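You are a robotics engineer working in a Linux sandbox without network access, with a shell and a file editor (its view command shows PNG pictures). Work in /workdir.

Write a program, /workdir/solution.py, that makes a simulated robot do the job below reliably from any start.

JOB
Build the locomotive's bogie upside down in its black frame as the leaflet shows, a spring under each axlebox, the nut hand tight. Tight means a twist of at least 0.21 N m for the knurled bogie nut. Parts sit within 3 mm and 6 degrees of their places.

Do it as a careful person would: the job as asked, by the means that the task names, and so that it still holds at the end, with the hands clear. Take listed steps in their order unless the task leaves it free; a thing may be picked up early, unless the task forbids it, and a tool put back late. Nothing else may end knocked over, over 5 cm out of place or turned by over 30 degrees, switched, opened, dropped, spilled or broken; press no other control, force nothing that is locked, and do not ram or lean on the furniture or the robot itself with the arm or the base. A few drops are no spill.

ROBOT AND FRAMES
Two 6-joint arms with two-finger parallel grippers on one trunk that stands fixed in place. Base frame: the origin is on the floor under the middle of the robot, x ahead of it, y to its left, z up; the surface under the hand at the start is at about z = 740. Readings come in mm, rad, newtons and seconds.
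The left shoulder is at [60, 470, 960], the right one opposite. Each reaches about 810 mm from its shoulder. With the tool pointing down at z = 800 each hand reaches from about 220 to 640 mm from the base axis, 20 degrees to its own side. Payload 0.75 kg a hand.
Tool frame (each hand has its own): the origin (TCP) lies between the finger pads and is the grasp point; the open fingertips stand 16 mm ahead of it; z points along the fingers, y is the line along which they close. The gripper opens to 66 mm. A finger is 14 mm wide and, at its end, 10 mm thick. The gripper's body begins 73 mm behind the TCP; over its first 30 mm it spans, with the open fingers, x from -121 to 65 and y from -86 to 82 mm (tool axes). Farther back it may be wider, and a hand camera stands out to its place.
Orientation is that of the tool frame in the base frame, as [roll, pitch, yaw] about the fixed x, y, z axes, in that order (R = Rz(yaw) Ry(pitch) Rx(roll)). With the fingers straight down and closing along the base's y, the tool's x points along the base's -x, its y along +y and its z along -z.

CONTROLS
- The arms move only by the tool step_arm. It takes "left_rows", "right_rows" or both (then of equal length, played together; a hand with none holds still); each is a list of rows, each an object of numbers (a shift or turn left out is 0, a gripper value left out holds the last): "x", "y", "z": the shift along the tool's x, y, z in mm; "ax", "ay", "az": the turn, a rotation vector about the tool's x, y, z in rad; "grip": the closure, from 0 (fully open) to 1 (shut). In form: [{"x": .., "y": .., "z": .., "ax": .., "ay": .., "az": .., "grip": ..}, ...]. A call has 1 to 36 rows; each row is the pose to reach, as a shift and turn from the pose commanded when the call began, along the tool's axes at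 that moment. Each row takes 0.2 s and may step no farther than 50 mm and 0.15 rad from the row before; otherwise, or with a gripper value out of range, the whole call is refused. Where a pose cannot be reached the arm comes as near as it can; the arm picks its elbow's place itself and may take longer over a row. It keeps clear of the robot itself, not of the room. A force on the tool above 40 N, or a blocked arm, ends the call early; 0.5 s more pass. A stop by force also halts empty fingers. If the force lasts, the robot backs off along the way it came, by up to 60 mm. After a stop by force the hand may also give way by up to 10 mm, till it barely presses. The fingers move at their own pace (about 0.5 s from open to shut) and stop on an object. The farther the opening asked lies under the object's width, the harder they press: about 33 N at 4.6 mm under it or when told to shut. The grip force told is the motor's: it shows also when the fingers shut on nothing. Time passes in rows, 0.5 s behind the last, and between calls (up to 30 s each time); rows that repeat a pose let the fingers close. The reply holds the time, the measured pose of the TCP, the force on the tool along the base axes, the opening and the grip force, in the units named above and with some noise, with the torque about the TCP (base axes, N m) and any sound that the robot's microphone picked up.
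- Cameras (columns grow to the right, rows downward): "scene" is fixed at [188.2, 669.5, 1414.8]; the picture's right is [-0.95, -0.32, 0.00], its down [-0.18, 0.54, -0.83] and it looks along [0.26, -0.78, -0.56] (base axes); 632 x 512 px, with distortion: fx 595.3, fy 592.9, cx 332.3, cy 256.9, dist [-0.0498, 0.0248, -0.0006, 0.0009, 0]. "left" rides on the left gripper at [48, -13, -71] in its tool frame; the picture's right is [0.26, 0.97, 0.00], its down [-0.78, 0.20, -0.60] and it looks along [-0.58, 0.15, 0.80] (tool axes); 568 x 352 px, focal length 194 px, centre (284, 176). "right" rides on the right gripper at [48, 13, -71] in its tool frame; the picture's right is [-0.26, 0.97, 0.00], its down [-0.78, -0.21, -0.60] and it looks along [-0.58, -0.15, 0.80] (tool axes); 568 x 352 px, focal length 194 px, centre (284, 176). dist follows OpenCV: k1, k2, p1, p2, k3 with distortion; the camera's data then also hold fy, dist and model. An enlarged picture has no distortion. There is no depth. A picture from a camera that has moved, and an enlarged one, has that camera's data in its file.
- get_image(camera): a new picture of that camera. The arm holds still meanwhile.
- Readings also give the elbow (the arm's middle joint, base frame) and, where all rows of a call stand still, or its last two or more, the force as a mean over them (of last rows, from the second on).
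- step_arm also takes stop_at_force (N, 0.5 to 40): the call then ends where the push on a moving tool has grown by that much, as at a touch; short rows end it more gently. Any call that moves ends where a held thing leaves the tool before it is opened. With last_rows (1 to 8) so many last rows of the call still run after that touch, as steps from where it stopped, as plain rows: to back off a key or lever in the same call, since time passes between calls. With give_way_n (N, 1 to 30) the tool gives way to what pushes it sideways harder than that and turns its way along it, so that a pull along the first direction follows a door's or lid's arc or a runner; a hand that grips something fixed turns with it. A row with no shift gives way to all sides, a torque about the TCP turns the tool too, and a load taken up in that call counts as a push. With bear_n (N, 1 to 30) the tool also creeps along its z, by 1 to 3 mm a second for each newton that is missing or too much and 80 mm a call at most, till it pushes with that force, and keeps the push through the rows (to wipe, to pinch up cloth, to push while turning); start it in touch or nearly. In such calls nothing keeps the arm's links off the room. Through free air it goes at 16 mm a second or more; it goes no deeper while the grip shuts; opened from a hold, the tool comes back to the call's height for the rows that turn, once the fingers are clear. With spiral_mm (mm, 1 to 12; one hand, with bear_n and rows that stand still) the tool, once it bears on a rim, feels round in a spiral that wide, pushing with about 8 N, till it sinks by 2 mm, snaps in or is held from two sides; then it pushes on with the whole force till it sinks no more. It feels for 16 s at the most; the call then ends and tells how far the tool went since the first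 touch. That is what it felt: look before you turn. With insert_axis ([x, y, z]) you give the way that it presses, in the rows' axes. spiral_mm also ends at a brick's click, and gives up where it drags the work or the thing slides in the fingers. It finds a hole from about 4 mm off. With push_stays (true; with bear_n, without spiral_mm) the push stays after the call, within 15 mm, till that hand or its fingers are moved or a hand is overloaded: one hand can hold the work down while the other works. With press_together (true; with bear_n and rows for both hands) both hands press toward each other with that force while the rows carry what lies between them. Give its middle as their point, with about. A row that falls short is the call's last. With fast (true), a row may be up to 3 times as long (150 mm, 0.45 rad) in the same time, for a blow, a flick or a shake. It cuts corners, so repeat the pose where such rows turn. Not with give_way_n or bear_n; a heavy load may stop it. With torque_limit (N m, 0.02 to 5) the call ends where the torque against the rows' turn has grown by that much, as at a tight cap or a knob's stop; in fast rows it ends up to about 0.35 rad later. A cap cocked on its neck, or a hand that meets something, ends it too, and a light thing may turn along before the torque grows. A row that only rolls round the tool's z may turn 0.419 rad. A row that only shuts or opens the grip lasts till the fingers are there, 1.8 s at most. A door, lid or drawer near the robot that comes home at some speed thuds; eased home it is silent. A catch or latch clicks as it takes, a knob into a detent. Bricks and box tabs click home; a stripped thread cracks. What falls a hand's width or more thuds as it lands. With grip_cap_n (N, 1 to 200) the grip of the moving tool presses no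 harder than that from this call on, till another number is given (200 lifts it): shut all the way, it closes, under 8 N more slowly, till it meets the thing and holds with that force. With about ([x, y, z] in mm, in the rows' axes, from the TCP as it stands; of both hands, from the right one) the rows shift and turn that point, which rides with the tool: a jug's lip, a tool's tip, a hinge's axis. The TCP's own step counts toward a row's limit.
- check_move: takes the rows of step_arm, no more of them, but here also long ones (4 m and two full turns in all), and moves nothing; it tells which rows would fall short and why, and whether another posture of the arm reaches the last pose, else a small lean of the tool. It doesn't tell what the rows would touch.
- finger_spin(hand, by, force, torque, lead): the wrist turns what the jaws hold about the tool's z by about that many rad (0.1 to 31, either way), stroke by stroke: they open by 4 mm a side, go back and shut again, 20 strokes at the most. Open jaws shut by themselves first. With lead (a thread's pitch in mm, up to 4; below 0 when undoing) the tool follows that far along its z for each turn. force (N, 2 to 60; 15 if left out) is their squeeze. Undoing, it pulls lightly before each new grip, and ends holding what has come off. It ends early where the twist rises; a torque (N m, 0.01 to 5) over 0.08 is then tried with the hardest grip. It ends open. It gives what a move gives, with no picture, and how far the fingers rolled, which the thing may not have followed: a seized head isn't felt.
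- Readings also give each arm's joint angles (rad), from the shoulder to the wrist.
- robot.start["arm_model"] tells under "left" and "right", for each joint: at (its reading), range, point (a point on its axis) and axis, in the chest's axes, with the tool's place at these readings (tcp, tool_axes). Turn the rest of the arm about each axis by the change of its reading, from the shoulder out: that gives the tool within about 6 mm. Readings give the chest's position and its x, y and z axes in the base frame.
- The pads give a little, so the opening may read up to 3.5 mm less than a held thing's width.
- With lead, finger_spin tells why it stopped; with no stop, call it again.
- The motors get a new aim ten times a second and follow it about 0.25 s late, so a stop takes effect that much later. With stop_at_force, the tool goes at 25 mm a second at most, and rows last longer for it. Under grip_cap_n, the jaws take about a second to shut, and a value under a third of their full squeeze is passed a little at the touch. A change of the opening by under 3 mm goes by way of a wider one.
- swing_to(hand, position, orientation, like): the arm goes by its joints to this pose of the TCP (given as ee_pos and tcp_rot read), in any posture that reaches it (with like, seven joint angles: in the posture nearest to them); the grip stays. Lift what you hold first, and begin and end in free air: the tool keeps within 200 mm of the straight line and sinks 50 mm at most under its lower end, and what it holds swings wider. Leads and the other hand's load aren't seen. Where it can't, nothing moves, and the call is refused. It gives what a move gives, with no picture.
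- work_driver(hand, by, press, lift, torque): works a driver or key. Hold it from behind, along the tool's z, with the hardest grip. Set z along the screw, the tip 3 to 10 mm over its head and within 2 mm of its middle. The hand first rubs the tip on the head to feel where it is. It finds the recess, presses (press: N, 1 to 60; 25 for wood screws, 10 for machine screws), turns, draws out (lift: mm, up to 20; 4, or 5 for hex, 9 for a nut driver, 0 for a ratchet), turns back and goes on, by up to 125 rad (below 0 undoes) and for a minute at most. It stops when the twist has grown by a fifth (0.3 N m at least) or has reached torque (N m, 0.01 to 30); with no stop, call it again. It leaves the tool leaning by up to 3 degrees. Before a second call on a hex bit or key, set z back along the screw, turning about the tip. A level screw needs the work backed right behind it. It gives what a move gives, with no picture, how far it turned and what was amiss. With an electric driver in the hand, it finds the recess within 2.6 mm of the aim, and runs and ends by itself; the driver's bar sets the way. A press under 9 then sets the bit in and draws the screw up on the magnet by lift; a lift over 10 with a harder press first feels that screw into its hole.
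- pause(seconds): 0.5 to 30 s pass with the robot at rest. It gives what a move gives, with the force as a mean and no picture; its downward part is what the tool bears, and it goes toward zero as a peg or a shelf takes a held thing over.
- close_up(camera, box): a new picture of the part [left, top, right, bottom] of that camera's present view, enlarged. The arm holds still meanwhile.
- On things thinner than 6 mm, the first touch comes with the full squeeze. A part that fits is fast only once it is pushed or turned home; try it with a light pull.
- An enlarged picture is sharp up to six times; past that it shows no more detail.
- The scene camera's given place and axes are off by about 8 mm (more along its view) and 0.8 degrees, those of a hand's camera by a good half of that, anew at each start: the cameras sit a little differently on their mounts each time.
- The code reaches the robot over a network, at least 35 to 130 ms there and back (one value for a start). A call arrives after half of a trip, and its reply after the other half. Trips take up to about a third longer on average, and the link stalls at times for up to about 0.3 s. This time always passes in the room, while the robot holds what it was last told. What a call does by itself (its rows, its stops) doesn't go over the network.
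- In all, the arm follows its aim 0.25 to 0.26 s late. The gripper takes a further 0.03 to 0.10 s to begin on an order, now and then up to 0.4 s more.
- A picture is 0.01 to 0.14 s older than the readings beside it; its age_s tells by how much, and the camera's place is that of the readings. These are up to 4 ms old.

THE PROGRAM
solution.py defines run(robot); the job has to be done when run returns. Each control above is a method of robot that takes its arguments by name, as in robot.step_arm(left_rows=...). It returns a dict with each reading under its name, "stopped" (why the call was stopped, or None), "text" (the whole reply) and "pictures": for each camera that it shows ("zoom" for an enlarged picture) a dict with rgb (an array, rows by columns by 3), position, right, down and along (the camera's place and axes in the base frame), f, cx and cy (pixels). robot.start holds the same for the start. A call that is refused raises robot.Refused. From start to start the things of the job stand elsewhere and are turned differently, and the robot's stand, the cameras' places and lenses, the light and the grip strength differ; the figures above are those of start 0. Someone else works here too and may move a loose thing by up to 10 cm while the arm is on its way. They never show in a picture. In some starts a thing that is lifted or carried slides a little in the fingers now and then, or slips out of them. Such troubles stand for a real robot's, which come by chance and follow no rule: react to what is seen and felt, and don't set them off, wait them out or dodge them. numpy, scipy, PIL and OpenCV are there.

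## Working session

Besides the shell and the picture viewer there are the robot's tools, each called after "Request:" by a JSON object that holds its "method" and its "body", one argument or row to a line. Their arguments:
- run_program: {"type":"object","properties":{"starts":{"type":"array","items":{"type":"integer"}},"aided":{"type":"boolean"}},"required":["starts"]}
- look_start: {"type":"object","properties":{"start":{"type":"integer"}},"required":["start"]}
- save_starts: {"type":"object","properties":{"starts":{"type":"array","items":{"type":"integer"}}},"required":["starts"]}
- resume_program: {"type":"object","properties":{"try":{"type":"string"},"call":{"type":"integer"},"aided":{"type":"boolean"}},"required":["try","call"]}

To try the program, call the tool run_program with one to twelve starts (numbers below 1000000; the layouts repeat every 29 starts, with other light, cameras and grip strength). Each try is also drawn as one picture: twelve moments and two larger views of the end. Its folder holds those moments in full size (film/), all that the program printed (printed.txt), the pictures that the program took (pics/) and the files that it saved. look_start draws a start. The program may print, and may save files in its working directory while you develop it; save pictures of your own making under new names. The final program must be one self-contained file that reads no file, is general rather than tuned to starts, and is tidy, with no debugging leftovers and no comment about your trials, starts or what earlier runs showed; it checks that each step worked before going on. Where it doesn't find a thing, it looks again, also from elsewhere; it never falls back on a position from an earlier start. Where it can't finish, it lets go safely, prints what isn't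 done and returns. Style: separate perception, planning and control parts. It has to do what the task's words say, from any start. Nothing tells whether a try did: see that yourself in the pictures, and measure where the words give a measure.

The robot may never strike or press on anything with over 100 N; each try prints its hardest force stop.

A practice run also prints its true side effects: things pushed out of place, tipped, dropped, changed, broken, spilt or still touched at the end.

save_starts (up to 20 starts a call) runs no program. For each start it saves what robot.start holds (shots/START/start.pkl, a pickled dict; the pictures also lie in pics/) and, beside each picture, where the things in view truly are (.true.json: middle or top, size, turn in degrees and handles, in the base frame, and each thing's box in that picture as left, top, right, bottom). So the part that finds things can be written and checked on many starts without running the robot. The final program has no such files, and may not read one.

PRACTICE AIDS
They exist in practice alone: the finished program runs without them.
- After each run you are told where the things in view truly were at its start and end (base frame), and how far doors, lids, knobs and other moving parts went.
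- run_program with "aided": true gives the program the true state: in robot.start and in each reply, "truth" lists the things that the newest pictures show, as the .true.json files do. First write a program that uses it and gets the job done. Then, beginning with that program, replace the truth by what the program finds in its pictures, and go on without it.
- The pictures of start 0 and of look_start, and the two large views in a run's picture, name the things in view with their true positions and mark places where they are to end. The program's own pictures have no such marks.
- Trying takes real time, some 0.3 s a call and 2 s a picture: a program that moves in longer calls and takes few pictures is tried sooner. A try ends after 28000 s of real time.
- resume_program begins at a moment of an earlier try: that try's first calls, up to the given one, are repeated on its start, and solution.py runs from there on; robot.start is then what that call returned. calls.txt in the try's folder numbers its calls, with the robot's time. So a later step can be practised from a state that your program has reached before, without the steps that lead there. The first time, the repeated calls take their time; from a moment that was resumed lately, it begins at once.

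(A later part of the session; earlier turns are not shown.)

```bash
cd /workdir; cat src/g_arm.py; cat dev/e_nut.py; cat dev/devlib.py
```

```text
# ======================================================================================
# Control: one arm, its gripper and its camera
# ======================================================================================

ROW_TIME, MOST_ROWS = 0.2, 36
CLEAR_PIXEL = (284, 80)
BRISK, CARRYING, STEADY, GENTLE = 170.0, 130.0, 70.0, 25.0
PLAY = vec(2.2, 13.0, 5.5, 2.5, 3.0, 3.3) / 1000
DROOP = vec(0, 0.08, 0.02, 0, 0, 0) / 1000
LOAD_DROOP, LOAD_PLAY = vec(0, 7, 1, 9, 16, 0) / 1e6, vec(0, 3.3, 0.5, 1.7, 3, 0) / 1e6
DRAG, FORCE_LIMIT = vec(0, -13.0, 24.0, 0, 0, 0), 38.0
LEAST_TURN = vec(1.0, 1.5, 3.0, 5.0, 1.5, 6.0) / 1000


class Trouble(Exception):
    """A step did not go as planned."""


class Stopped(Trouble):
    """A move was cut short."""


def camera_pose(picture):
    axes = np.array([picture["right"], picture["down"], picture["along"]]).T
    return pose(picture["position"], Rotation.from_matrix(axes).as_matrix())


class Arm:
    """Moves one tool through true poses, making up for the joints' offsets and friction."""

    def __init__(self, robot, side):
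        self.robot, self.side = robot, side
        start = robot.start
        self.chain = Chain(vec(*start["chest position"]) + start["arm_model"][side]["point"][1])
        self.offsets, self.trim = np.zeros(6), np.zeros(6)
        self.take(start)
        self.aim = self.chain.tool(self.read)
        self.nominal_mount = inverse(self.aim) @ camera_pose(start["pictures"][side])
        self.mount = self.nominal_mount
        self.sag, self.heading, self.load = vec(0, 0.033, 0.008, 0, 0, 0), np.zeros(6), 0.0
        self.picture_size = vec(*start["pictures"][side]["rgb"].shape[1::-1])
        self.lens = {key: start["pictures"][side][key] for key in ("f", "cx", "cy")}

    def take(self, reply):
        axes = Rotation.from_euler("xyz", reply[self.side + "_tcp_rot"]).as_matrix()
        self.read = self.chain.joints(pose(reply[self.side + "_ee_pos"], axes))
        self.gap = reply[self.side + "_finger_gap"]
        self.reply = reply

    @property
    def tool(self):
        return self.chain.tool(self.read + self.trim + self.offsets)

    @property
    def overloaded(self):
        return overload(self.read, self.load) > 0.15

    def stalls_on(self, tools):
        """Tells whether the shoulder would have to lift more than it can on the way through the poses."""
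        path = self.chain.joints(np.array([self.tool] + list(tools)))
        return np.maximum(-np.diff(path[:, 1]), 0) @ (overload(path[1:], self.load) > 0.15) > 0.01

    # ---- moving ----

    def play_rows(self, aims, grip=None, **options):
        """Send the aims, in as many calls as it takes."""
        for first in range(0, len(aims), MOST_ROWS):
            batch, back, rows = aims[first:first + MOST_ROWS], inverse(self.aim), []
            for aim in batch:
                step = back @ aim
                rows.append(dict(zip(("x", "y", "z", "ax", "ay", "az"), map(float, np.r_[step[:3, 3], turn_of(step)]))))
                if grip is not None:
                    rows[-1]["grip"] = float(grip)
            self.take(self.robot.step_arm(**{self.side + "_rows": rows}, **options))
            self.aim = batch[-1]
            log("      rows", STATE["calls"], self.side, len(rows), "STOP" if self.reply["stopped"] else "", self.tool[:3, 3], self.gap)  # DEV
            short = [key for key in self.reply if "out of reach" in key]
            if self.reply["stopped"] or short:
                self.lose_aim()
                raise Stopped(self.reply["stopped"] or short[0])

    def lose_aim(self):
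        self.aim = self.chain.tool(self.read)

    def lead(self, q):
        """How far each joint's aim has to lie beyond its angle, against weight and friction."""
        lift = self.chain.rates(q)[2]
        return self.sag + (DROOP + self.load * LOAD_DROOP) * lift + self.heading * (PLAY + self.load * LOAD_PLAY * np.abs(lift))

    def drive(self, way, trust):
        """Take the joints through the angles, each with its lead.

        A joint that has next to no way to go keeps its aim. Trust is the weight that the lag
        seen at the end gets in the estimate of the sag.
        """
        aim, last, moved, aims = self.chain.joints(self.aim), self.read.copy(), np.zeros(6, bool), []
        for index, q in enumerate(way):
            ahead = way[min(index + 2, len(way) - 1)] - last
            going = np.abs(ahead) > LEAST_TURN
            self.heading[going], last[going] = np.sign(ahead)[going], q[going]
            moved |= going
            aim = np.where(moved, q + self.lead(q), aim)
            aims.append(self.chain.tool(aim))
        self.play_rows(aims)
        note_lag(self, aim, moved, trust, way)  # DEV
        self.sag += trust * moved * (aim - self.read - self.lead(self.read))

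    def bear(self, load):
        """Take up or hand over a weight (N) without moving."""
        aim, change = self.chain.joints(self.aim), (load - self.load) * LOAD_DROOP * self.chain.rates(self.read)[2]
        self.load = load
        if np.abs(change).max() > 0.002:
            self.play_rows([self.chain.tool(aim + share * change) for share in (0.5, 1)])

    def follow(self, tools, speed=STEADY, trust=0.8):
        """Go through the poses, easing in and out, and slowing at corners and where the joints' drag
        would be read as a blow."""
        path = np.vstack([self.read, self.chain.joints(np.array(tools)) - self.trim - self.offsets])
        here = [self.chain.tool(q) for q in path]
        steps = np.array([difference(b, a) for a, b in zip(here, here[1:])])
        lengths, angles = np.linalg.norm(steps[:, :3], axis=1), np.linalg.norm(steps[:, 3:], axis=1)
        bends = np.r_[0, np.linalg.norm(np.diff(steps[:, :3] / np.maximum(lengths, 3)[:, None], axis=0), axis=1)]
        drag = np.abs(np.diff(path, axis=0) @ DRAG) * leverage(path[1:]) * (1 + 0.1 * self.load)
        spare = np.maximum(FORCE_LIMIT - false_force(path[1:], self.load), 5)
        times = np.max([lengths / speed, angles / min(0.6, speed / 200), drag / spare], 0)
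        clock = np.cumsum(np.r_[0, times + bends * speed / 600 + 1e-6])
        count = math.ceil(clock[-1] / ROW_TIME)
        moments = np.arange(1, count + 1) / count * clock[-1]
        moments = np.r_[moments[0] / 8, moments[:-1], moments[-1] - moments[0] / 4, moments[-1]]
        self.drive(np.array([np.interp(moments, clock, column) for column in path.T]).T, trust)

    def go_straight(self, goal, speed=STEADY, trust=0.8):
        self.follow([self.chain.within_reach(tool) for tool in line(self.tool, goal)], speed, trust)

    def creep(self, shift, trust=0.45):
        """Shift the tool by a few millimetres with three joints only, so that the others stay stuck."""
        rates = self.chain.rates(self.read)
        lifter = 2 if self.overloaded else 1
        used = max(([0, lifter, 4], [0, lifter, 3]), key=lambda used: abs(np.linalg.det(rates[:, used])))
        rates, step = rates[:, used], np.zeros(6)
        step[used] = np.linalg.solve(rates.T @ rates + 100 * np.eye(3), rates.T @ shift)
        count = max(2, math.ceil(norm(shift) / GENTLE / ROW_TIME))
        self.drive([self.read + step * k / count for k in range(1, count + 1)], trust)

    def ease(self, point, aside=0.7, above=0.9, stride=4.0, rounds=10):
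        """Creep to the point, to within so much aside and above, or till something bars the way down.

        Tells how far above the point the tool has ended.
        """
        stalls = 0
        for _ in range(rounds):
            start, sag = self.tool[:3, 3], self.sag.copy()
            way = point - start
            if norm(way[:2]) < aside and -2 * above < -way[2] < above or stalls == 2:
                break
            way[2] = np.clip(way[2], -stride, stride) if not -2 * above < -way[2] < above else 0
            self.creep(way)
            barred = way[2] < -0.8 and start[2] - self.tool[2, 3] < -0.25 * way[2]
            stalls = stalls + 1 if barred else 0
            if barred and way[2] < -2:
                self.sag = sag
            log("    ease", way, point - self.tool[:3, 3], self.reply[self.side + "_force"], stalls)  # DEV
        return self.tool[2, 3] - point[2]

    def heave(self, height):
        """Creep straight up, pulling the harder the longer the tool stays down."""
        goal, aim = self.tool[:3, 3] + height * EZ, self.chain.joints(self.aim)
        self.heading[1:3] = -0.6 if self.overloaded else -1, -1
        aim[1:3] = (self.read + self.lead(self.read))[1:3]
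        self.play_rows([self.chain.tool(aim)] * 2)
        for _ in range(10):
            way = goal - self.tool[:3, 3]
            if way[2] < 2:
                return
            self.creep(np.clip(way, -5, 5), trust=0.9)
            log("    heave", goal - self.tool[:3, 3], self.reply[self.side + "_force"])  # DEV
        raise Trouble("the part does not come up")

    def open_to(self, gap):
        self.play_rows([self.aim] * 2, grip=np.clip(1 - gap / OPENING, 0, 1))

    def holds(self, width):
        return width - 4.5 < self.gap < width + 2.5

    # ---- looking ----

    def camera_at(self, tool):
        return tool @ self.mount

    def facing(self, target, axes, distance, pixel=CLEAR_PIXEL):
        """The tool pose with these axes whose camera has the target at that pixel and distance."""
        ray = unit(vec(pixel[0] - self.lens["cx"], pixel[1] - self.lens["cy"], self.lens["f"]))
        return pose(target - axes @ apply(self.mount, distance * ray), axes)

    def look(self, around=None, magnification=6.0):
        """A picture; if points are given, enlarged to hold them, by magnification at the most."""
        if around is None:
            picture = self.robot.get_image(camera=self.side)["pictures"][self.side]
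        else:
            local = apply(inverse(self.camera_at(self.tool)), np.atleast_2d(around))
            pixels = vec(self.lens["cx"], self.lens["cy"]) + self.lens["f"] * local[:, :2] / np.maximum(local[:, 2:], 20)
            pixels = np.clip(pixels, 0, self.picture_size)
            half = self.picture_size / 2 * np.clip((np.ptp(pixels, axis=0) / self.picture_size).max(), 1 / magnification, 1)
            middle = np.clip((pixels.min(0) + pixels.max(0)) / 2, half, self.picture_size - half)
            box = [float(v) for v in np.r_[middle - half, middle + half]]
            picture = self.robot.close_up(camera=self.side, box=box)["pictures"]["zoom"]
        shown = self.chain.joints(camera_pose(picture) @ inverse(self.nominal_mount))
        self.trim = shown - self.read
        view = View(picture, None)
        view.joints, view.gap, view.side = shown, self.gap, self.side
        self.orient(view)
        keep_view(view, picture)  # DEV
        return view

    def orient(self, view):
        """Give the view its camera's pose and the fingers that screen it, by the present calibration."""
        view.tool = self.chain.tool(view.joints + self.offsets)
        view.camera = self.camera_at(view.tool)
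        view.screens = [(fingers(round(view.gap)), view.tool, 0.8)]
def run(robot):
    job = resumed(robot); arm = job.right; R = job.robot
    print([(t['name'][:7], t['centre'], t['yaw']) for t in STATE['truth'] if t['name'][:4] in ('whee', 'keep', 'thic')])
    def nut():
        R.get_image(camera='right'); t = [t for t in STATE['truth'] if 'nut' in t['name']]; f = [t for t in STATE['truth'] if 'frame' in t['name']]
        return t and (t[0]['centre'], t[0]['yaw']), f and f[0]['yaw']
    def show(tag): print(tag, arm.tool[:3, 3].round(1), 'q6 %.2f' % arm.read[5], 'lag6 %.0f' % ((arm.chain.joints(arm.aim) - arm.read)[5] * 1000), 'Tz', arm.reply['right_torque'][2], arm.gap, arm.reply['right_grip_force'], *nut())
    def roll(angle, step=0.3, **k):
        n = math.ceil(abs(angle) / step)
        try: arm.play_rows([arm.aim @ pose(rotation=rot_z(angle * (i + 1) / n)) for i in range(n)], **k)
        except Stopped as s: print(s); return True
    home = arm.tool[:3, 3] - 7 * EZ
    for k in range(10):
        st = roll(2.6 - arm.read[5], torque_limit=0.12); show('roll')
        if st: break
        arm.open_to(35); roll(-5.2, 0.41); arm.ease(home, aside=0.9, above=1.5); arm.open_to(0)
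    for k in range(8):
        roll(0.02); show('nudge')
    print([(t['name'][:7], t['centre'], t['yaw']) for t in STATE['truth'] if t['name'][:4] in ('whee', 'keep', 'thic')])

import pickle, time, os, sys
np.set_printoptions(precision=2, suppress=True, linewidth=250)
TAG, STATE = [""], dict(n=0, calls=0, truth=[], fits=0)
cpu = lambda: round(time.process_time(), 1)
def log(*a):
    a = [round(float(x), 2) if isinstance(x, (float, np.floating)) else x for x in a]
    with open("log.txt", "a") as f: print(*a, file=f)
def keep_view(view, picture):
    STATE["n"] += 1; view.n = STATE["n"]
    with open("views.pks", "ab") as f:
        pickle.dump(dict(n=view.n, picture={**picture, "rgb": cv2.imencode(".png", picture["rgb"])[1]}, camera=view.camera, tool=view.tool, joints=view.joints, gap=view.gap, side=view.side), f)
    log("    view", view.n, "f %.0f" % view.f)
def note_lag(arm, aim, moved, trust, way):
    with open("lags.pks", "ab") as f: pickle.dump((arm.side, STATE["calls"], arm.read.copy(), aim, moved, arm.heading.copy(), arm.load, trust, len(way), arm.reply[arm.side + "_force"]), f)
def note_fit(view, kind, fit):
    with open("fits.pks", "ab") as f: pickle.dump((view.n, kind.name, fit.pose, fit.score, [(getattr(s, "label", None), p) for s, p, _ in view.screens]), f)
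for _k in LARGE + SMALL: _k.shape.label = _k.name
NAMES = {'bogie frame': 'frame', 'bogie spring': 'spring', 'bronze axlebox': 'axlebox', 'wheel set': 'wheel set', 'keep plate': 'keep plate', 'thick washer': 'washer', 'knurled bogie nut': 'nut'}
def truth_near(part, job):
    T = STATE["truth"]
    if "board" not in STATE: return ""
    M = job.stock.ground.board @ inverse(flat_pose(*STATE["board"][:2], 0))
    c = [(apply(M, t["centre"]), t) for t in T if NAMES.get(t["name"]) == part.kind.name]
    if not c: return ""
    p, t = min(c, key=lambda e: norm(e[0] - part.middle))
    out = "true %s tilt %s" % (p, t["tilt"])
    F = [t for t in T if t["name"] == "bogie frame"]
    if part.seat and F: out += " in frame %s" % apply(inverse(flat_pose(*F[0]["centre"][:2], rad(F[0]["yaw"]))), t["centre"])
    return out
def truth_held(part, job, view, fit):
    if "board" not in STATE: return ""
    M = job.stock.ground.board @ inverse(flat_pose(*STATE["board"][:2], 0))
    c = [(apply(M, t["centre"]), t) for t in STATE["truth"] if NAMES.get(t["name"]) == part.kind.name]
    if not c: return ""
    p, t = min(c, key=lambda e: norm(e[0] - part.middle))
    return "true-fit %s tilt %s/%.0f" % ((p - fit.pose[:3, 3]) @ view.tool[:3, :3], t["tilt"], np.degrees(part.kind.rest_of(fit.pose)[2]))
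class _P(pickle.Pickler):
    def persistent_id(self, o):
        if isinstance(o, Kind): return ("kind", o.name)
        if isinstance(o, Spy): return ("robot", 0)
        if type(o) is type and o.__name__ in ("Job", "Arm", "Chain", "Stock", "Ground", "Part", "Seat", "Move", "Planner", "Calibration") : return ("class", o.__name__)
def load_job(path, robot=None):
    class U(pickle.Unpickler):
        def persistent_load(self, pid):
            return robot if pid[0] == "robot" else globals()[pid[1]] if pid[0] == "class" else [k for k in LARGE + SMALL if k.name == pid[1]][0]
    import gzip
    return U(gzip.open(path, "rb")).load()
def checkpoint(job, tag=""):
    import gzip
    with gzip.open("job_%04d%s.pk" % (STATE["calls"], tag), "wb", compresslevel=1) as f: _P(f).dump(job)
class Spy:
    def __init__(self, robot): self.robot, self.start, self.Refused = robot, robot.start, robot.Refused; self.note(robot.start)
    def note(self, r):
        if r.get("truth"):
            STATE["truth"] = r["truth"]
            for t in r["truth"]:
                if t["name"] == "bogie parts board": STATE["board"] = t["centre"]
        r.pop("truth", None)
    def __getattr__(self, name):
        def call(**k):
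            STATE["calls"] += 1
            r = getattr(self.robot, name)(**k); self.note(r)
            odd = {key: r[key] for key in r if not key.startswith(("left_", "right_", "chest")) and key not in ("text", "stopped", "time_s", "pictures", "taken") and "joints allow" not in key and "times; it" not in key and "stops so far" not in key and "stopped in" not in key}
            if odd or r["stopped"]: log("  !!", STATE["calls"], name, r["stopped"] and r["stopped"][:75], odd)
            return r
        return call
RESUME = None  #R
def resumed(robot):
    spy = Spy(robot)
    if RESUME: job = load_job(RESUME, spy); STATE["calls"] = int(os.path.basename(RESUME)[4:8])
    else: job = Job(spy)
    for a in (job.left, job.right):
        if not hasattr(a, "load"): a.load = 0.0; a.sag -= DROOP * a.chain.rates(a.read)[2]
    job.robot = job.left.robot = job.right.robot = spy
    return job
```

```bash
cd /workdir; cat src/h_eyes.py; cat src/d_stock.py
```

```text
# ======================================================================================
# Control: getting to know the hands and the table
# ======================================================================================

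def varied(arm, tools, count):
    """So many of the poses, as unlike in their joints as can be, in an order that is quick to visit."""
    joints = arm.chain.joints(np.array(tools)) * vec(2, 3, 2, 2, 2, 0.8)
    chosen = [int(np.argmin(np.linalg.norm(joints - np.median(joints, 0), axis=1)))]
    while len(chosen) < min(count, len(tools)):
        chosen.append(int(np.linalg.norm(joints[:, None] - joints[chosen], axis=2).min(1).argmax()))
    return [tools[index] for index in sorted(chosen, key=lambda index: joints[index, 5])]


def parking(arm):
    return pose((320, arm.chain.shoulder[1], 1020), pointing())


VIEWING_LEANS = [(0, 0)] + [(lean, aside) for lean in (12, 24, 36, 46) for aside in (-60, -30, 0, 30, 60)] + [
    (12, aside) for aside in (120, 180, 240)]


class Bench:
    """The two arms and what they know of the table."""

    def __init__(self, robot):
        self.robot = robot
        self.left, self.right = Arm(robot, "left"), Arm(robot, "right")
        self.calibration = Calibration([self.left, self.right])
        self.overviews, self.stock, self.move = [], None, None

    def soar(self, arm, goal):
        """Go to a pose high above everything on the table."""
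        arm.follow(arm.chain.sweep(arm.tool, goal), BRISK)

    def park(self, arm):
        if self.stock:
            self.cross(arm, parking(arm))
        else:
            self.soar(arm, parking(arm))

    def find_board(self, arm):
        side = np.sign(arm.chain.shoulder[1])
        for x, y, z, yaw, lean in ((330, 70, 1040, 0, 15), (330, 180, 1080, -35, 25), (380, 20, 1000, -20, 0)):
            self.soar(arm, pose((x, side * y, z), pointing(side * rad(yaw), rad(lean), side * rad(yaw))))
            view = arm.look()
            guess = spot_board(view)
            fit = fit_board(view, guess.pose, rough=True)
            log("board", arm.side, guess.score, fit.score, fit.count, fit.pose[:3, 3])  # DEV
            if guess.score > 0.3 and fit.score > 0.5 and fit.count > 170:
                return view, fit
        raise Trouble("the parts board was not found")

    def calibrate(self, arm):
        """Look at the board from many postures, and at the fingertips."""
        calibration = self.calibration
        view, fit = self.find_board(arm)
        calibration.add(arm, view, fit, "board")
        calibration.solve()
        centre = flat_pose(*calibration.things["board"])[:3, 3]
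        tools = [arm.facing(centre, pointing(rad(yaw), rad(lean), arm.chain.bearing(centre) + rad(aside)), distance)
                 for yaw in range(0, 360, 30) for lean in (0, 15, 30, 42) for aside in (-35, 0, 35)
                 for distance in (270, 340)]
        tools = [tool for tool in tools if arm.chain.slack(tool) > 0.03 and tool[2, 3] > TABLE + 165
                 and 290 < tool[0, 3] < centre[0] + 40 and abs(arm.chain.joints(tool)[5]) < 2.3]
        seen_fingers = False
        for index, tool in enumerate(varied(arm, tools, 8)):
            self.soar(arm, tool)
            view = arm.look()
            self.overviews.append((arm, view))
            fit = fit_board(view, flat_pose(*calibration.things["board"]), rough=True)
            log("  view", fit.score, fit.count, view.joints)  # DEV
            if fit.score > 0.5 and fit.count > 120:
                calibration.add(arm, view, fit, "board")
            if index > 1 and not seen_fingers:
                views = [arm.look(apply(arm.tool, (PAD_X, side * 36, 12)), 4) for side in (1, -1)]
                fit = fit_fingers(views)
                log("  fingers", fit.score)  # DEV
                seen_fingers = fit.score > 0.8
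                if seen_fingers:
                    calibration.add(arm, views[0], fit)
            misfits = calibration.solve()
        log(misfits, calibration.values * np.r_[[57.3] * 6, 1, 1, 1, [57.3] * 3], calibration.things)  # DEV

    def get_to_know(self):
        """Calibrate both arms, map the table and find the parts."""
        for arm, other in ((self.left, self.right), (self.right, self.left)):
            self.park(other)
            self.calibrate(arm)
        for arm, view in self.overviews:
            arm.orient(view)
        views, self.overviews = [view for _, view in reversed(self.overviews)], []
        self.stock = Stock(Ground(flat_pose(*self.calibration.things["board"]), views))
        for view in views:
            self.stock.add_large(view.screened([]))
        self.stock.triangulate(views)
        self.search(self.stock.missing, None)

    # ---- getting about ----

    def cross(self, arm, goal):
        """Take the hand, and what it holds, over everything to the goal; after a stop, higher and more slowly."""
        move = self.move if self.move and self.move.arm is arm else None
        room = self.stock.room(move and move.part)
        load = move and apply(inverse(move.grasp), move.part.kind.shape.vertices)
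        for stops in range(5):
            try:
                way = room.route(arm.chain, arm.tool, goal, arm.gap, load, 25 * stops)
                if move and (arm.stalls_on(way) or stops and overload(arm.read, arm.load) > -0.6):
                    for stage in room.hoisting(arm.chain, arm.tool, arm.gap, load, arm.load):
                        arm.follow(stage, CARRYING / 2 / (1 + stops / 2), trust=0)
                        log("  hoist", arm.tool[:3, 3], arm.read, overload(arm.read, arm.load), arm.reply[arm.side + "_force"])  # DEV
                    way = room.route(arm.chain, arm.tool, goal, arm.gap, load, 25 * stops)
                return arm.follow(way, (CARRYING if move else BRISK) / (1 + stops))
            except Stopped:
                pass
            finally:
                if move:
                    self.feel_hold(move)
        raise Trouble("the arm was stopped on its way")

    def feel_hold(self, move):
        """Note where the carried part now is, provided that the fingers still hold it."""
        move.part.pose = move.arm.tool @ inverse(move.grasp)
        if not move.arm.holds(move.width):
            raise Trouble(f"the {move.part.kind.name} has left the fingers")

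    def travel(self, arm, goal):
        """Cross to the goal when the other hand has made way."""
        other = self.left if arm is self.right else self.right
        if norm(other.tool[:3, 3] - parking(other)[:3, 3]) > 30:
            self.park(other)
        self.cross(arm, goal)

    def viewpoint(self, arm, target, distance, without=None, shunned=(), upright=0.0):
        """A tool pose with a steep, free view of the target, if any, and not from the shunned places."""
        room, outward = self.stock.room(without, self.move and self.move.part), arm.chain.bearing(target)
        tools = np.array([arm.facing(target, pointing(rad(yaw), rad(lean), outward + rad(aside)), distance)
                          for yaw in range(0, 360, 20) for lean, aside in VIEWING_LEANS])
        costs = posture_cost(arm.chain, tools)
        tools, costs = tools[np.isfinite(costs)], costs[np.isfinite(costs)]
        if not len(tools):
            return None
        cameras = tools @ arm.mount
        sights = unit(cameras[:, :3, 3] - target)
        rays = (target + circle(4, 4))[:, None, None] + sights[:, None] * np.arange(6, 150, 3)[:, None]
        costs = 0.1 * costs + np.arccos(sights[:, 2]) + 2 * (rays[..., 2] < at(room.tops, rays)).any(2).mean(0)
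        costs += upright * np.abs(cameras[:, 0, 0]) + 0.1 * np.abs(arm.chain.joints(tools) - arm.read).max(1)
        for eye in shunned:
            costs += np.maximum(1 - np.linalg.norm(sights - unit(eye - target), axis=1) / 0.45, 0)
        costs += np.where(room.lack(tools, arm.gap) < 0, 0, np.inf)
        return tools[costs.argmin()] if np.isfinite(costs.min()) else None

    def face(self, arms, target, distance, **wishes):
        """Bring the first of the arms that can see the target to where it does."""
        for arm, farther in itertools.product(arms, (0, 50, 110)):
            tool = self.viewpoint(arm, target, distance + farther, **wishes)
            if tool is not None:
                self.travel(arm, tool)
                return arm
        return None

    def arms_for(self, point):
        return sorted((self.left, self.right), key=lambda arm: norm(point - arm.chain.shoulder) + 90 * (arm is self.left))

    # ---- searching ----

    def scan(self, arms, target, distance, shunned):
        """Look over a stretch of the table for the parts that are missing."""
        stock = self.stock
        arm = self.face(arms, target, distance, shunned=shunned, upright=0.5)
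        if arm:
            if arm.gap > 25:
                arm.open_to(14)
            if set(stock.missing()) & set(LARGE):
                stock.add_large(arm.look())
            view = arm.look(target + distance / 330 * corners((-95, -140, 0), (95, 140, 0)))
            shunned.append(view.eye)
            for kind in stock.missing():
                for spot in stock.spots(kind, view) if kind in SMALL else ():
                    if kind in stock.missing():
                        fit = recognise(kind, arm.look(spot + corners((-25, -25, 0), (25, 25, 0))), spot, stock.ground, stock.bodies())
                        log("  spot", kind.name, spot, fit.score, fit.pose[:3, 3])  # DEV
                        stock.note(kind, fit)

    def clear_up_doubts(self):
        """Look from near by at the spots that may be missing parts."""
        stock, checked = self.stock, []
        doubts, stock.doubts = sorted(stock.doubts, key=lambda doubt: -doubt.margin), []
        for doubt in doubts:
            known = [part.middle for part in stock.parts + [other for other in checked if other.kind is doubt.kind]]
            if doubt.kind in stock.missing() and all(norm(doubt.middle - point) > 11 for point in known) and len(checked) < 6:
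                checked.append(doubt)
                arm = self.face(self.arms_for(doubt.middle), doubt.middle, 170)
                if arm:
                    fit = stock.refit(doubt, arm.look(doubt.surroundings))
                    log("  doubt", doubt.kind.name, doubt.middle, doubt.score, fit.score)  # DEV
                    stock.note(doubt.kind, fit)
        stock.doubts = []

    def search(self, wanted, near):
        """Scan about the point, if one is given, and then the whole table twice, while wanted() holds."""
        board = self.stock.ground.board
        rounds = [[(apply(board, (x * way, y, 5)), 330) for y, way in rows for x in columns] for rows, columns in (
            (((-50, 1), (-290, -1), (190, 1)), (-130, 0, 130)), (((250, -1), (70, 1), (-170, -1), (-390, 1)), (-170, -60, 60, 160)))]
        if near is not None:
            near = vec(*near[:2], TABLE + 5)
            rounds = [[(near, 300)], [(near + shift, 330) for shift in circle(1, 4) * (110, 130, 0)]] + [
                sorted(stations, key=lambda station: norm(station[0] - near)) for stations in rounds]
        shunned = []
        for index, stations in enumerate(rounds):
            earlier = list(shunned)
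            for target, distance in stations:
                if wanted():
                    seen_from = list(earlier) * (index > 0)
                    self.scan(self.arms_for(target), target, distance, seen_from)
                    shunned += seen_from[-1:]
            self.clear_up_doubts()
        log("stock", [(part.kind.name, part.middle, round(part.score, 2)) for part in self.stock.loose()], [k.name for k in self.stock.missing()])  # DEV

# ======================================================================================
# Perception: keeping track of the parts
# ======================================================================================

SURE = {FRAME: 0.55, WHEEL_SET: 0.45, KEEP_PLATE: 0.55, SPRING: 0.69, AXLEBOX: 0.62, WASHER: 0.74, NUT: 0.66}
DOUBTFUL = 0.45
FRAME_NEARBY = spread((8, 8, 3), (0.012, 0.012, 0.08))


def turned_spread(axes, shift, angle):
    """Like spread, with the deviations given along the axes."""
    both = np.kron(np.eye(2), axes[:3, :3])
    return both @ spread(shift, angle) @ both.T


class Stock:
    """The parts as last seen, and the spots that may be parts."""

    def __init__(self, ground):
        self.ground, self.parts, self.doubts = ground, [], []

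    def of(self, kind):
        return [part for part in self.parts if part.kind is kind]

    @property
    def frame(self):
        return self.of(FRAME)[0]

    def loose(self):
        return [part for part in self.parts if part.seat is None and part.kind is not FRAME]

    def missing(self):
        return [kind for kind in (*LARGE, WASHER, NUT, AXLEBOX, SPRING) if len(self.of(kind)) < kind.count]

    def room(self, *without):
        return Room(self.ground, [part.body for part in self.parts if part not in without])

    def bodies(self, *without):
        return self.room(*without).bodies + [(RIM, self.ground.board)]

    def move_frame(self, place):
        self.frame.pose = place
        for part in self.parts:
            if part.seat:
                part.pose = place @ part.seat.pose

    def note(self, kind, fit):
        """Take a fit for a part if it is good and no better one stands in its place, else for a doubt."""
        part = Part(kind, fit)
        rivals = [other for other in self.parts if other.kind.shape.distance([apply(inverse(other.pose), part.middle)])[0] < 2.5]
        if fit.score < DOUBTFUL or any(other.kind in LARGE or other.seat or other.margin >= part.margin for other in rivals):
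            return
        if part.margin < 0:
            self.doubts.append(part)
        else:
            self.parts = [other for other in self.parts if other not in rivals] + [part]

    def add_large(self, view):
        for kind in LARGE:
            if kind in self.missing():
                explained = silhouettes(view, own_fingers(view) + [part.body for part in self.parts], 4)
                for fit in find_large(kind, view, self.ground, explained):
                    if kind in self.missing() and all(norm(part.middle - fit.pose[:3, 3]) > 45 for part in self.of(kind)):
                        self.parts.append(Part(kind, fit))

    def triangulate(self, views):
        """Fit the large parts to all the views at once."""
        for part in self.parts:
            showing = [view.screened(self.room(part).bodies) for view in views if view.sees(part.middle[None], 40)[0]]
            fit = fit_edges(part.kind.shape, part.pose, showing[::1 + len(showing) // 9], spread(15, 0.2), (6, 4, 3, 2, 2))
            log("large", part.kind.name, part.score, fit.score, fit.pose[:3, 3], fit.pose[:3, 3] - part.middle)  # DEV
            if part.kind is WHEEL_SET and fit.score > 0.4:
                part.pose = fit.pose

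    def spots(self, kind, view):
        """Where the view shows what may be another part of the kind."""
        margin = 2 * view.scale_at(view.on_level(view.size / 2, TABLE))
        return spots_of(kind, view, self.ground, silhouettes(view, self.bodies() + own_fingers(view), margin))

    def refit(self, part, view):
        """The fit of a loose part near where it was last seen."""
        if part.kind in SMALL:
            return recognise(part.kind, view, part.middle, self.ground, self.bodies(part), part.pose)
        view, shape = view.screened(self.room(part).bodies), part.kind.shape
        starts = (part.pose, slide_search(shape, part.pose, view, 20 * view.scale_at(part.middle)).pose)
        starts = [fit_edges(shape, start, [view], spread((15, 15, 4), 0.15), (14, 10, 7)).pose for start in starts]
        return max((fit_lying(part.kind, start, view, self.ground) for start in starts), key=lambda fit: fit.score)

    def hunt_frame(self, view):
        """The fit of the frame after it has been moved."""
        frame = self.frame
        guesses = [flat_pose(*frame.middle[:2] + (x, y), yaw_of(frame.pose) + yaw)
                   for x in (-70, 0, 70) for y in (-70, 0, 70) for yaw in np.radians(np.arange(-84, 85, 8))]
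        guesses = [guess for guess in guesses if view.sees(guess[None, :3, 3] + 30 * EZ, 20)[0]] or [frame.pose]
        fits, before = [], frame.pose
        for slid in best_slides(FRAME.shape, guesses, view.screened([part.body for part in self.loose()]), 42, 4):
            self.move_frame(self.ground.lay(FRAME, slid.pose, view.eye))
            fits.append(self.refit_frame([view]))
        self.move_frame(before)
        return max(fits, key=lambda fit: fit.score * (fit.count > 300))

    def refit_frame(self, views):
        """The fit of the frame near where it was last seen; the first view is a wide one."""
        frame = self.frame
        views = [view.screened([part.body for part in self.parts if part is not frame]) for view in views]
        expected = flat_pose(*frame.middle[:2], yaw_of(frame.pose))
        fit = fit_edges(FRAME.shape, frame.pose, views[:1], FRAME_NEARBY, (7, 5, 3, 2), expected)
        if fit.score < SURE[FRAME] + 0.1:
            slid = slide_search(FRAME.shape, frame.pose, views[0], 25 * views[0].scale_at(frame.middle)).pose
            fit = max(fit, fit_edges(FRAME.shape, slid, views[:1], FRAME_NEARBY, (14, 10, 7, 5, 3, 2), expected), key=lambda fit: fit.score)
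        if len(views) > 1:
            fit.pose = fit_edges(FRAME.shape, fit.pose, views, FRAME_NEARBY, (4, 3, 3), expected).pose
        return fit


def fit_held(kind, view, grasp):
    """The fit of the part between the fingers, where it may have slid or swung from the planned grasp."""
    expected = view.tool @ inverse(grasp)
    scale = view.scale_at(expected[:3, 3])
    reaches = [max(2, round(reach * min(scale, 6))) for reach in (2.5, 1.8, 1.2, 0.8, 0.5, 0.4)]
    if kind is SPRING:
        best = fit_edges(kind.shape, expected, [view], turned_spread(view.tool, (1.0, 0.4, 0.3), 0.01), reaches)
        best.pose = aligned(kind, best.pose, expected)
        return best
    prior = turned_spread(view.tool, (3, 0.4, 3), (0.02, 0.25, 0.02))
    best = fit_edges(kind.shape, expected, [view], prior, reaches)
    if best.score < 0.7:
        for x, z, angle in ((4, 0, 0), (-4, 0, 0), (0, 5, 0), (0, -5, 0), (0, 0, 0.3), (0, 0, -0.3), (0, 3, 0.6), (0, 3, -0.6)):
            start = nudged(expected, np.r_[view.tool[:3, :3] @ (x, 0, z), angle * view.tool[:3, 1]])
            fit = fit_edges(kind.shape, start, [view], prior, reaches, expected)
            best = fit if fit.score > best.score + 0.04 else best
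    best.pose = aligned(kind, best.pose, expected)
    return best
```

```bash
cd /workdir; cat src/f_task.py
```

```text
# ======================================================================================
# Planning: how to take a part, and where to put it
# ======================================================================================

def contacts(a, b, across=(0 * EX,)):
    return np.vstack([np.linspace(a, b, 11) + shift for shift in across])


def holds_of(kind):
    """The ways to pinch the kind: middle, closing axis, width, where the pads touch it (from the
    middle), the share of that to be covered, the depths in the hand to try, and a cost."""
    end_ring = circle(1.0, 12)
    if kind is SPRING:
        return [(0 * EZ, EY, 11.7, contacts(-6.5 * EZ, 6.5 * EZ), 0.6, (10, 11.5, 13, 14, 15), 0),
                (0 * EZ, EZ, 14.0, 5 * end_ring, 0.6, (10, 12, 14), 0.3)]
    if kind is AXLEBOX:
        upright = (-10 * EZ, 10 * EZ)
        return [(0 * EZ, EY, 18.6, contacts(*upright, (-5 * EX, 0 * EX, 5 * EX)), 0.5, (8, 11, 14, 17), 0),
                (0 * EZ, EX, 30.0, contacts(*upright, (-8 * EY, 8 * EY)), 0.25, (7, 10, 13, 16), 0.3)] + [
                (0 * EZ, side * EZ, 22.0, contacts(-8 * EY, 8 * EY, (-7 * EX, 7 * EX)), 0.3, (9, 12), 1.5) for side in (1, -1)]
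    if kind is WASHER:
        return [(0 * EZ, EY, 22.6, contacts(-1.5 * EZ, 1.5 * EZ), 0.9, (11, 12.3, 13.6, 14.6), 0)]
    if kind is NUT:
        return [(3 * EZ, EY, 27.8, contacts(-5.5 * EZ, 5.5 * EZ), 0.85, (5, 8, 10, 12, 14), 0)] + [
            (0 * EZ, side * EZ, 18.0, 7 * end_ring, 0.5, (6, 9, 12), 0.3) for side in (1, -1)]
    if kind is WHEEL_SET:
        return [(z * EZ, EY, 13.0, contacts(-4 * EZ, 4 * EZ), 0.6, (6,), 0.06 * abs(z)) for z in (0, 7)] + [
            (vec(31, 0, 47.5), side * EZ, 11.0, contacts(-4 * EX, 4 * EX), 0.6, (2,), 3.0) for side in (1, -1)]
    if kind is KEEP_PLATE:
        return [(y * EY, EX, 44.0, contacts(-3.5 * EZ, 3.5 * EZ), 0.9, (8, 10.5, 13), 0.04 * abs(y)) for y in (0, 8, -8)] + [
            (vec(x, 30, -2.3), side * EY, 12.0, contacts(-4 * EX, 4 * EX), 0.6, (9, 12), 1 + 0.02 * abs(x))
            for x in (-45, -35, 35, 45) for side in (1, -1)]
    return [(30 * EY + 42 * EZ + x * EX, side * EY, 11.8, contacts(-4 * EZ, 4 * EZ), 0.6, (4,), 0)
            for x in (-20, 20) for side in (1, -1)]


@functools.lru_cache(maxsize=None)
def grasps_of(kind):
    """All grasps of the kind: the tool's poses in the part's axes, the widths and the costs."""
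    tools, widths, costs = [], [], []
    for middle, closing, width, touched, wanted, depths, cost in holds_of(kind):
        first = unit(np.cross(closing, EX if abs(closing[0]) < 0.5 else EY))
        for angle in np.radians(np.arange(0, 360, 7.5)):
            along = turn(angle * closing) @ first
            axes = np.c_[np.cross(closing, along), closing, along]
            for aside, depth in itertools.product((0, 2.5, -2.5) if kind in SMALL else (0,), depths):
                x, _, z = (touched @ axes + (aside, 0, depth)).T
                covered = np.clip(np.minimum(7 - np.abs(x), TIP - z) / 4, 0, 1).mean() / wanted
                if covered > 0.2:
                    tools.append(pose(middle - axes @ (aside, 0, depth), axes))
                    widths.append(width)
                    costs.append(cost + 0.06 * abs(aside) + 0.01 * depth + 3 * max(0.0, 1 - covered) ** 2)
    tools = (kind.twins[:, None] @ np.array(tools)).reshape(-1, 4, 4)
    distinct = np.unique(tools[:, :3].reshape(-1, 12).round(2) + 0.0, axis=0, return_index=True)[1]
    return tools[distinct], np.take(widths, distinct, mode="wrap"), np.take(costs, distinct, mode="wrap")


def squared(kind, place):
    """The same pose, a round part being spun so that its y axis lies level."""
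    if len(kind.twins) == len(TWOFOLD):
        return place
    axis = place[:3, 2]
    level = unit(np.cross(axis, EZ if abs(axis[2]) < 0.999 else EX))
    return pose(place[:3, 3], np.c_[np.cross(level, axis), level, axis])


def aligned(kind, place, like):
    """The same pose, as the twin that is turned least from the other pose."""
    twins = place @ kind.twins
    place = twins[np.einsum("nij,ij->n", twins[:, :3, :3], like[:3, :3]).argmax()]
    if len(kind.twins) == len(TWOFOLD):
        return place
    return pose(place[:3, 3], swing(like[:3, 2], place[:3, 2]) @ like[:3, :3])


def stances(kind, rest):
    """The part's orientations in that rest, but for turns about the vertical."""
    turned = pose(rotation=kind.lying(kind.rests[rest][0], 0)) @ kind.twins
    return turned[np.unique(turned[:, 2, :3].round(3) + 0.0, axis=0, return_index=True)[1]]


def lean_of(tools):
    return np.arccos(np.clip(-tools[..., 2, 2], -1, 1))


def posture_cost(chain, tools, weight=0.0):
    """Prefers an upright hand, joints clear of their limits and an elbow that is well bent."""
    q = chain.joints(tools)
    slack = np.minimum(q - JOINT_LOW, JOINT_HIGH - q).min(-1)
    wrist = tools[..., :2, 3] - HAND * tools[..., :2, 2]
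    possible = (slack > 0.02) & (np.linalg.norm(wrist, axis=-1) > 235) & (wrist[..., 0] > 190)
    cost = 1.5 * lean_of(tools) ** 2 + 3 * np.maximum(0.15 - slack, 0) + 0.02 * np.abs(q[..., 5]) + 0.15 * q[..., 3] ** 2
    cost += (0.4 + 0.1 * weight) * (np.maximum(false_force(q, weight) - 23, 0) / 6) ** 2
    excess = overload(q, weight) + 0.1
    return np.where(possible, cost + (excess > 0) * (0.8 + 0.5 * excess), np.inf)


def crowding(clearance):
    return np.where(clearance > 1.0, 6 / np.maximum(clearance, 1.0) ** 2 - 6 / FAR ** 2, np.inf)


def cheapest(costs, count):
    """The indices of the lowest finite costs."""
    order = np.argsort(costs)[:count]
    return order[np.isfinite(costs[order])]


class Seat:
    """A place in the frame: a part's pose there, and how far above it the part first meets the frame
    (clear) and first has to be in line (entry), and is let go (drop)."""

    def __init__(self, kind, position, clear, entry, drop=0.0):
        self.kind, self.position, self.clear, self.entry, self.drop = kind, vec(*position), clear, entry, drop
        self.yaws = {WHEEL_SET: (90, 270), WASHER: range(0, 360, 45), NUT: range(0, 360, 45)}.get(kind, (0, 180))
        self.pose = pose(position, kind.lying(kind.rests[0][0], rad(self.yaws[0])))
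        self.part = None


def seats_in_order():
    return ([Seat(SPRING, (x, y, 21), 38, 7) for x, y in SLOTS] + [Seat(AXLEBOX, (x, y, 39), 24, 24) for x, y in SLOTS]
            + [Seat(WHEEL_SET, (x, 0, 43.6), 48, 12) for x in (60, -60)]
            + [Seat(KEEP_PLATE, (0, 0, 56), 31, 26), Seat(WASHER, (0, 0, 62), 18, 18, 4.5), Seat(NUT, (0, 0, 73), 14, 14, 10)])


class Move:
    """One pick and place: the tool's pose in the part's axes, and the part's pose where it is let go."""

    def __init__(self, arm, part, start, grasp, width, openings, goal, seat, cost):
        self.arm, self.part, self.start, self.grasp, self.width = arm, part, start, grasp, width
        self.opening, self.release = openings
        self.goal, self.seat, self.cost = goal, seat, cost

    @property
    def pick(self):
        return self.start @ self.grasp


APPROACH, MOST_LEAN = 18.0, rad(53)


def hover_over(kind, tools):
    return raised(backed(tools, APPROACH), 24 if kind in SMALL else 50)


class Planner:
    """Chooses arm, grasp and placing for the parts, with a stop on the way where one move won't do."""

    STOP_COST, GOOD_COST = 1.2, 2.2

    def __init__(self, stock, left, right):
        self.stock, self.left, self.right = stock, left, right

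    def picks(self, arm, part, start, room):
        """The grasps that the arm reaches above the ground, with their widths and first costs."""
        grasps, widths, costs = grasps_of(part.kind)
        down = grasps[:, :3, 2] @ start[2, :3] < -math.cos(MOST_LEAN)
        grasps, widths, costs = grasps[down], widths[down], costs[down]
        height = room.height(start @ grasps, widths + 8)
        costs = costs + posture_cost(arm.chain, start @ grasps, part.kind.weight) + 0.2 * np.maximum(3 - height, 0)
        for failed in part.failed_picks:
            costs = costs + 1.5 * (np.einsum("nij,ij->n", (start @ grasps)[:, :3, :3], failed[:3, :3]) > 2.9)
        keep = np.isfinite(costs) & (height > 0.4)
        return grasps[keep], widths[keep], costs[keep]

    def taking(self, arm, kind, tools, widths, room, others):
        """The cost of what stands near each pick, and the opening that leaves most room."""
        openings = np.minimum(widths[:, None] + 2 * vec(7, 4, 2.3), OPENING)
        clear = np.array([room.clearance(tools, gaps, FINGER_SKIN) for gaps in openings.T])
        opening = openings[np.arange(len(tools)), (clear + 0.05 * openings.T).argmax(0)]
        clear, hover = clear.max(0), hover_over(kind, tools)
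        good = np.flatnonzero(clear > 1.0)
        if len(good):
            way = [(room, tools, opening, BODY_SKIN), (room, backed(tools, APPROACH / 2), opening, FINGER_SKIN),
                   (room, backed(tools, APPROACH), opening, slice(None)), (others, raised(tools, 12), widths, FINGER_SKIN)]
            clear[good] = np.min([clear[good]] + [space.clearance(poses[good], gaps[good], skin) for space, poses, gaps, skin in way], 0)
        reached = arm.chain.slack(np.array([hover, raised(tools, 25)])).min(0) > -0.08
        return np.where(reached, crowding(clear), np.inf), opening

    def leaving(self, arm, tools, widths, room, rise):
        """The cost of what stands near each placing, and the opening to let go with."""
        openings = np.minimum(widths[:, None] + 2 * vec(4.5, 2.5), OPENING)
        clear = np.array([room.clearance(tools, gaps, FINGER_SKIN) for gaps in openings.T])
        choice = (clear[0] < np.minimum(clear[1], 3.0)).astype(int)
        clear = clear[choice, np.arange(len(tools))]
        good = np.flatnonzero(clear > 1.0)
        if len(good):
            clear[good] = np.min([clear[good]] + [room.clearance(tools[good], widths[good])], 0)
        reached = arm.chain.slack(raised(tools, rise)) > 0
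        return np.where(reached, crowding(clear) + 0.3 * choice, np.inf), openings[np.arange(len(tools)), choice]

    def settings(self, kind, grasps, widths, rest, seat):
        """The ways to set the grasped part down about the origin: the grasp's index, the part's pose, a cost."""
        ways = stances(kind, rest)
        index, way = np.nonzero(lean_of(ways @ grasps[:, None]) < MOST_LEAN + rad(20))
        places, costs = ways[way], np.zeros(len(index))
        if not len(index):
            return index, places, costs
        if kind.rests[rest][1] == 0:
            closing = (places @ grasps[index])[:, :2, 1]
            places[:, :3, :3] = Rotation.from_euler("z", np.arctan2(*closing.T)[:, None]).as_matrix() @ places[:, :3, :3]
        tools = places @ grasps[index]
        if seat:
            keep = lean_of(tools) < rad(40)
            if kind is NUT:
                keep = (lean_of(tools) < rad(1)) & (np.linalg.norm(tools[:, :2, 3], axis=1) < 0.5)
            return index[keep], raised(places[keep], seat.drop), 2 * lean_of(tools[keep]) ** 2
        steep = np.flatnonzero((lean_of(tools) > rad(25)) & (np.abs(tools[:, 2, 1]) < 0.05) & (kind in SMALL))
        hinges = unit(np.cross(tools[steep, :3, 2], -EZ))
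        for tilt in (rad(10), rad(20)) if len(steep) else ():
            tipped = places[steep]
            tipped[:, :3, :3] = Rotation.from_rotvec(tilt * hinges).as_matrix() @ tipped[:, :3, :3]
            index, places = np.r_[index, index[steep]], np.concatenate([places, tipped])
            costs = np.r_[costs, np.full(len(steep), 12 * tilt ** 2)]
        places = raised(places, -(places[:, 2, :3] @ kind.shape.vertices.T).min(1))
        tools = places @ grasps[index]
        lowest = (hand_points(tools, widths[index] + 9, OUTERMOST)[..., 2] - 2 * SKIN_ROOM[OUTERMOST]).min(1)
        drop = np.maximum(1.0 - lowest, 0)
        keep = (drop < 5) & (lean_of(tools) < MOST_LEAN)
        return index[keep], raised(places, drop)[keep], (costs + 0.4 * drop)[keep]

    def best_move(self, arm, part, start, rest, sites, site_costs, seat=None, held=None, ignoring=None):
        """The cheapest move of the part from the start onto one of the sites (level poses), or None.

        Reach is reckoned for all pairs of grasp and site; the room around them only for the most
        promising ones. With held (a move under way), the grasp is given.
        """
        kind, start = part.kind, squared(part.kind, start)
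        others = self.stock.room(part, ignoring)
        room = others.with_body(kind.shape, start)
        grasps, widths, costs = (held.grasp[None], vec(held.width), vec(0)) if held else self.picks(arm, part, start, room)
        index, places, extra = self.settings(kind, grasps, widths, rest, seat)
        if not len(index) or not len(sites):
            return None
        _, samples, alike = np.unique((places @ grasps[index])[:, :3].reshape(-1, 12).round(1) + 0.0, True, True, axis=0)
        tools, alike = sites @ (places @ grasps[index])[samples, None], alike.ravel()
        placing = posture_cost(arm.chain, tools, kind.weight) + site_costs
        if seat:
            placing += 8 * np.maximum(overload(arm.chain.joints(tools), kind.weight) + 0.1, 0)
        rise = seat.clear + 8 - seat.drop if seat else 25
        opening, release = np.full(len(grasps), held.opening if held else np.nan), np.full(placing.shape, np.nan)
        for effort in itertools.count():
            picking, unseen = costs[index] + extra, np.isnan(opening[index])
            hoped, checked = picking + placing.min(1)[alike], np.where(np.isnan(release), np.inf, placing)
            known = np.where(unseen, np.inf, picking + checked.min(1)[alike])
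            if known.min() <= hoped.min() + 0.05 * effort or effort > 40:
                break
            if unseen[hoped.argmin()]:
                batch = np.unique(index[cheapest(np.where(unseen, hoped, np.inf), 60 + 12 * effort)])
                more, opening[batch] = self.taking(arm, kind, start @ grasps[batch], widths[batch], room, others)
                costs[batch] += more
            else:
                lead = np.full(len(samples), np.inf)
                np.minimum.at(lead, alike[~unseen], picking[~unseen])
                batch = cheapest(np.where(np.isnan(release), lead[:, None] + placing, np.inf).ravel(), 60 + 12 * effort)
                batch = np.unravel_index(batch, placing.shape)
                more, release[batch] = self.leaving(arm, tools[batch], widths[index[samples[batch[0]]]], others, rise)
                placing[batch] += more
        row = known.argmin()
        if np.isinf(known[row]):
            return None
        chosen, site = index[row], checked[alike[row]].argmin()
        return Move(arm, part, start, grasps[chosen], widths[chosen], (opening[chosen], release[alike[row], site]),
                    sites[site] @ places[row], seat, known[row] - 0.8 * site_costs[site])

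    def into_frame(self, part, start, seat, **options):
        sites = np.array([self.stock.frame.pose @ pose(seat.position, rot_z(rad(yaw))) for yaw in seat.yaws])
        return self.best_move(self.right, part, start, 0, sites, np.zeros(len(sites)), seat, **options)

    def free_sites(self, arm, part, rest, away_from=None):
        """Bare level places where the arm may leave the part for the right hand, and their costs."""
        kind, room, spots = part.kind, self.stock.room(part), GRID[4::8, 4::8].reshape(-1, 2)
        reach = {a: np.linalg.norm(spots - a.chain.shoulder[:2], axis=1) for a in (arm, self.right)}
        costs = (np.maximum(reach[self.right] - 555, 0) / 50) ** 2 + (np.maximum(reach[arm] - 570, 0) / 90) ** 2
        costs += np.linalg.norm(spots - part.middle[:2], axis=1) / 500 + 30 / (at(room.ground.room, spots) + 1)
        costs += np.maximum(330 - np.minimum(np.linalg.norm(spots, axis=1), reach[self.right]), 0) / 40
        costs += 5 * np.maximum(1 - np.linalg.norm(spots - self.stock.frame.middle[:2], axis=1) / (150 + kind.shape.radius), 0)
        if away_from is not None:
            costs += 8 * (np.linalg.norm(spots - away_from[:2], axis=1) < 100 + kind.shape.radius)
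        usable = (costs < 12) & (at(room.free, spots) > 14)
        spots, costs = np.c_[spots[usable], room.ground.level(spots[usable])], costs[usable]
        outline = apply(stances(kind, rest)[0], skin_of(kind.shape.low, kind.shape.high, 14))
        turns = np.array([rot_z(rad(yaw)) for yaw in range(0, 360, 15)])
        free = at(room.free, spots[:, None, None] + outline @ turns.transpose(0, 2, 1)).min(2)
        costs = costs[:, None] + np.where(free > 7, 12 / np.maximum(free, 1), np.inf)
        sites, site_costs = [], []
        while len(sites) < 110 and np.isfinite(costs).any():
            best = costs.min(1).argmin()
            for yaw in np.flatnonzero(np.isfinite(costs[best])):
                sites.append(pose(spots[best], turns[yaw]))
                site_costs.append(costs[best, yaw])
            costs[np.linalg.norm(spots - spots[best], axis=1) < 45] = np.inf
        return np.array(sites), np.array(site_costs)

    def onto_table(self, part, start, rest, ignoring=None, away_from=None):
        """For each arm that can, its best move of the part to a free place, where it is to lie in that rest."""
        for arm in (self.right, self.left):
            if norm(start[:2, 3] - arm.chain.shoulder[:2]) < 790:
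                move = self.best_move(arm, part, start, rest, *self.free_sites(arm, part, rest, away_from), ignoring=ignoring)
                if move:
                    yield move

    def plan(self, part, seat, start=None, stops=2, ignoring=None):
        """The first move of the cheapest way into the seat with so many stops at most, and that way's cost."""
        start = part.pose if start is None else start
        best = self.into_frame(part, start, seat, ignoring=ignoring)
        best, cost = (best, best.cost) if best else (None, np.inf)
        lies = part.kind.rest_of(start)[0]
        rests = [(0, 0)] * (stops > 0) + [(rest, 1) for rest in {lies, 1 if lies else 0} if stops > 1]
        for rest, more_stops in rests:
            if cost > self.GOOD_COST + 7 * more_stops:
                for move in self.onto_table(part, start, rest, ignoring):
                    if move.cost + self.STOP_COST < cost:
                        onward = self.plan(part, seat, levelled(part.kind, move.goal), more_stops, ignoring)[1]
                        if move.cost + self.STOP_COST + onward < cost:
                            best, cost = move, move.cost + self.STOP_COST + onward
        return best, cost

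    def unblocking(self, part, seat):
        """A move that takes away a thing that keeps the hand from the part, or None."""
        near = [other for other in self.stock.loose() if other is not part and norm(other.middle - part.middle) < 200]
        for other in sorted(near, key=lambda other: norm(other.middle - part.middle) - other.kind.shape.radius)[:4]:
            if self.plan(part, seat, ignoring=other)[0]:
                moves = list(self.onto_table(other, other.pose, other.kind.rest_of(other.pose)[0], away_from=part.middle))
                if moves:
                    return min(moves, key=lambda move: move.cost)
        return None

    def adapt(self, move):
        """Keep the move's grasp for the part as now seen; tells whether that is still a good one."""
        part = move.part
        start = aligned(part.kind, part.pose, move.start)
        change, move.start = difference(start, move.start), start
        if norm(change[:3]) > 25 or norm(change[3:]) > rad(25):
            return False
        others = self.stock.room(part)
        room, pick, widths = others.with_body(part.kind.shape, start), move.pick[None], vec(move.width)
        cost, opening = self.taking(move.arm, part.kind, pick, widths, room, others)
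        move.opening, height = opening[0], room.height(pick, opening)[0]
        log("  adapt", change * np.r_[1, 1, 1, 57, 57, 57], cost, height)  # DEV
        return np.isfinite(cost[0]) and height > -0.5 and move.arm.chain.slack(move.pick) > 0

    def setting_aside(self, held):
        """A move that puts what the hand holds on a free place, or None."""
        part = held.part
        for rest in range(len(part.kind.rests)):
            move = self.best_move(held.arm, part, held.start, rest, *self.free_sites(held.arm, part, rest), held=held)
            if move:
                return move
        return None
```

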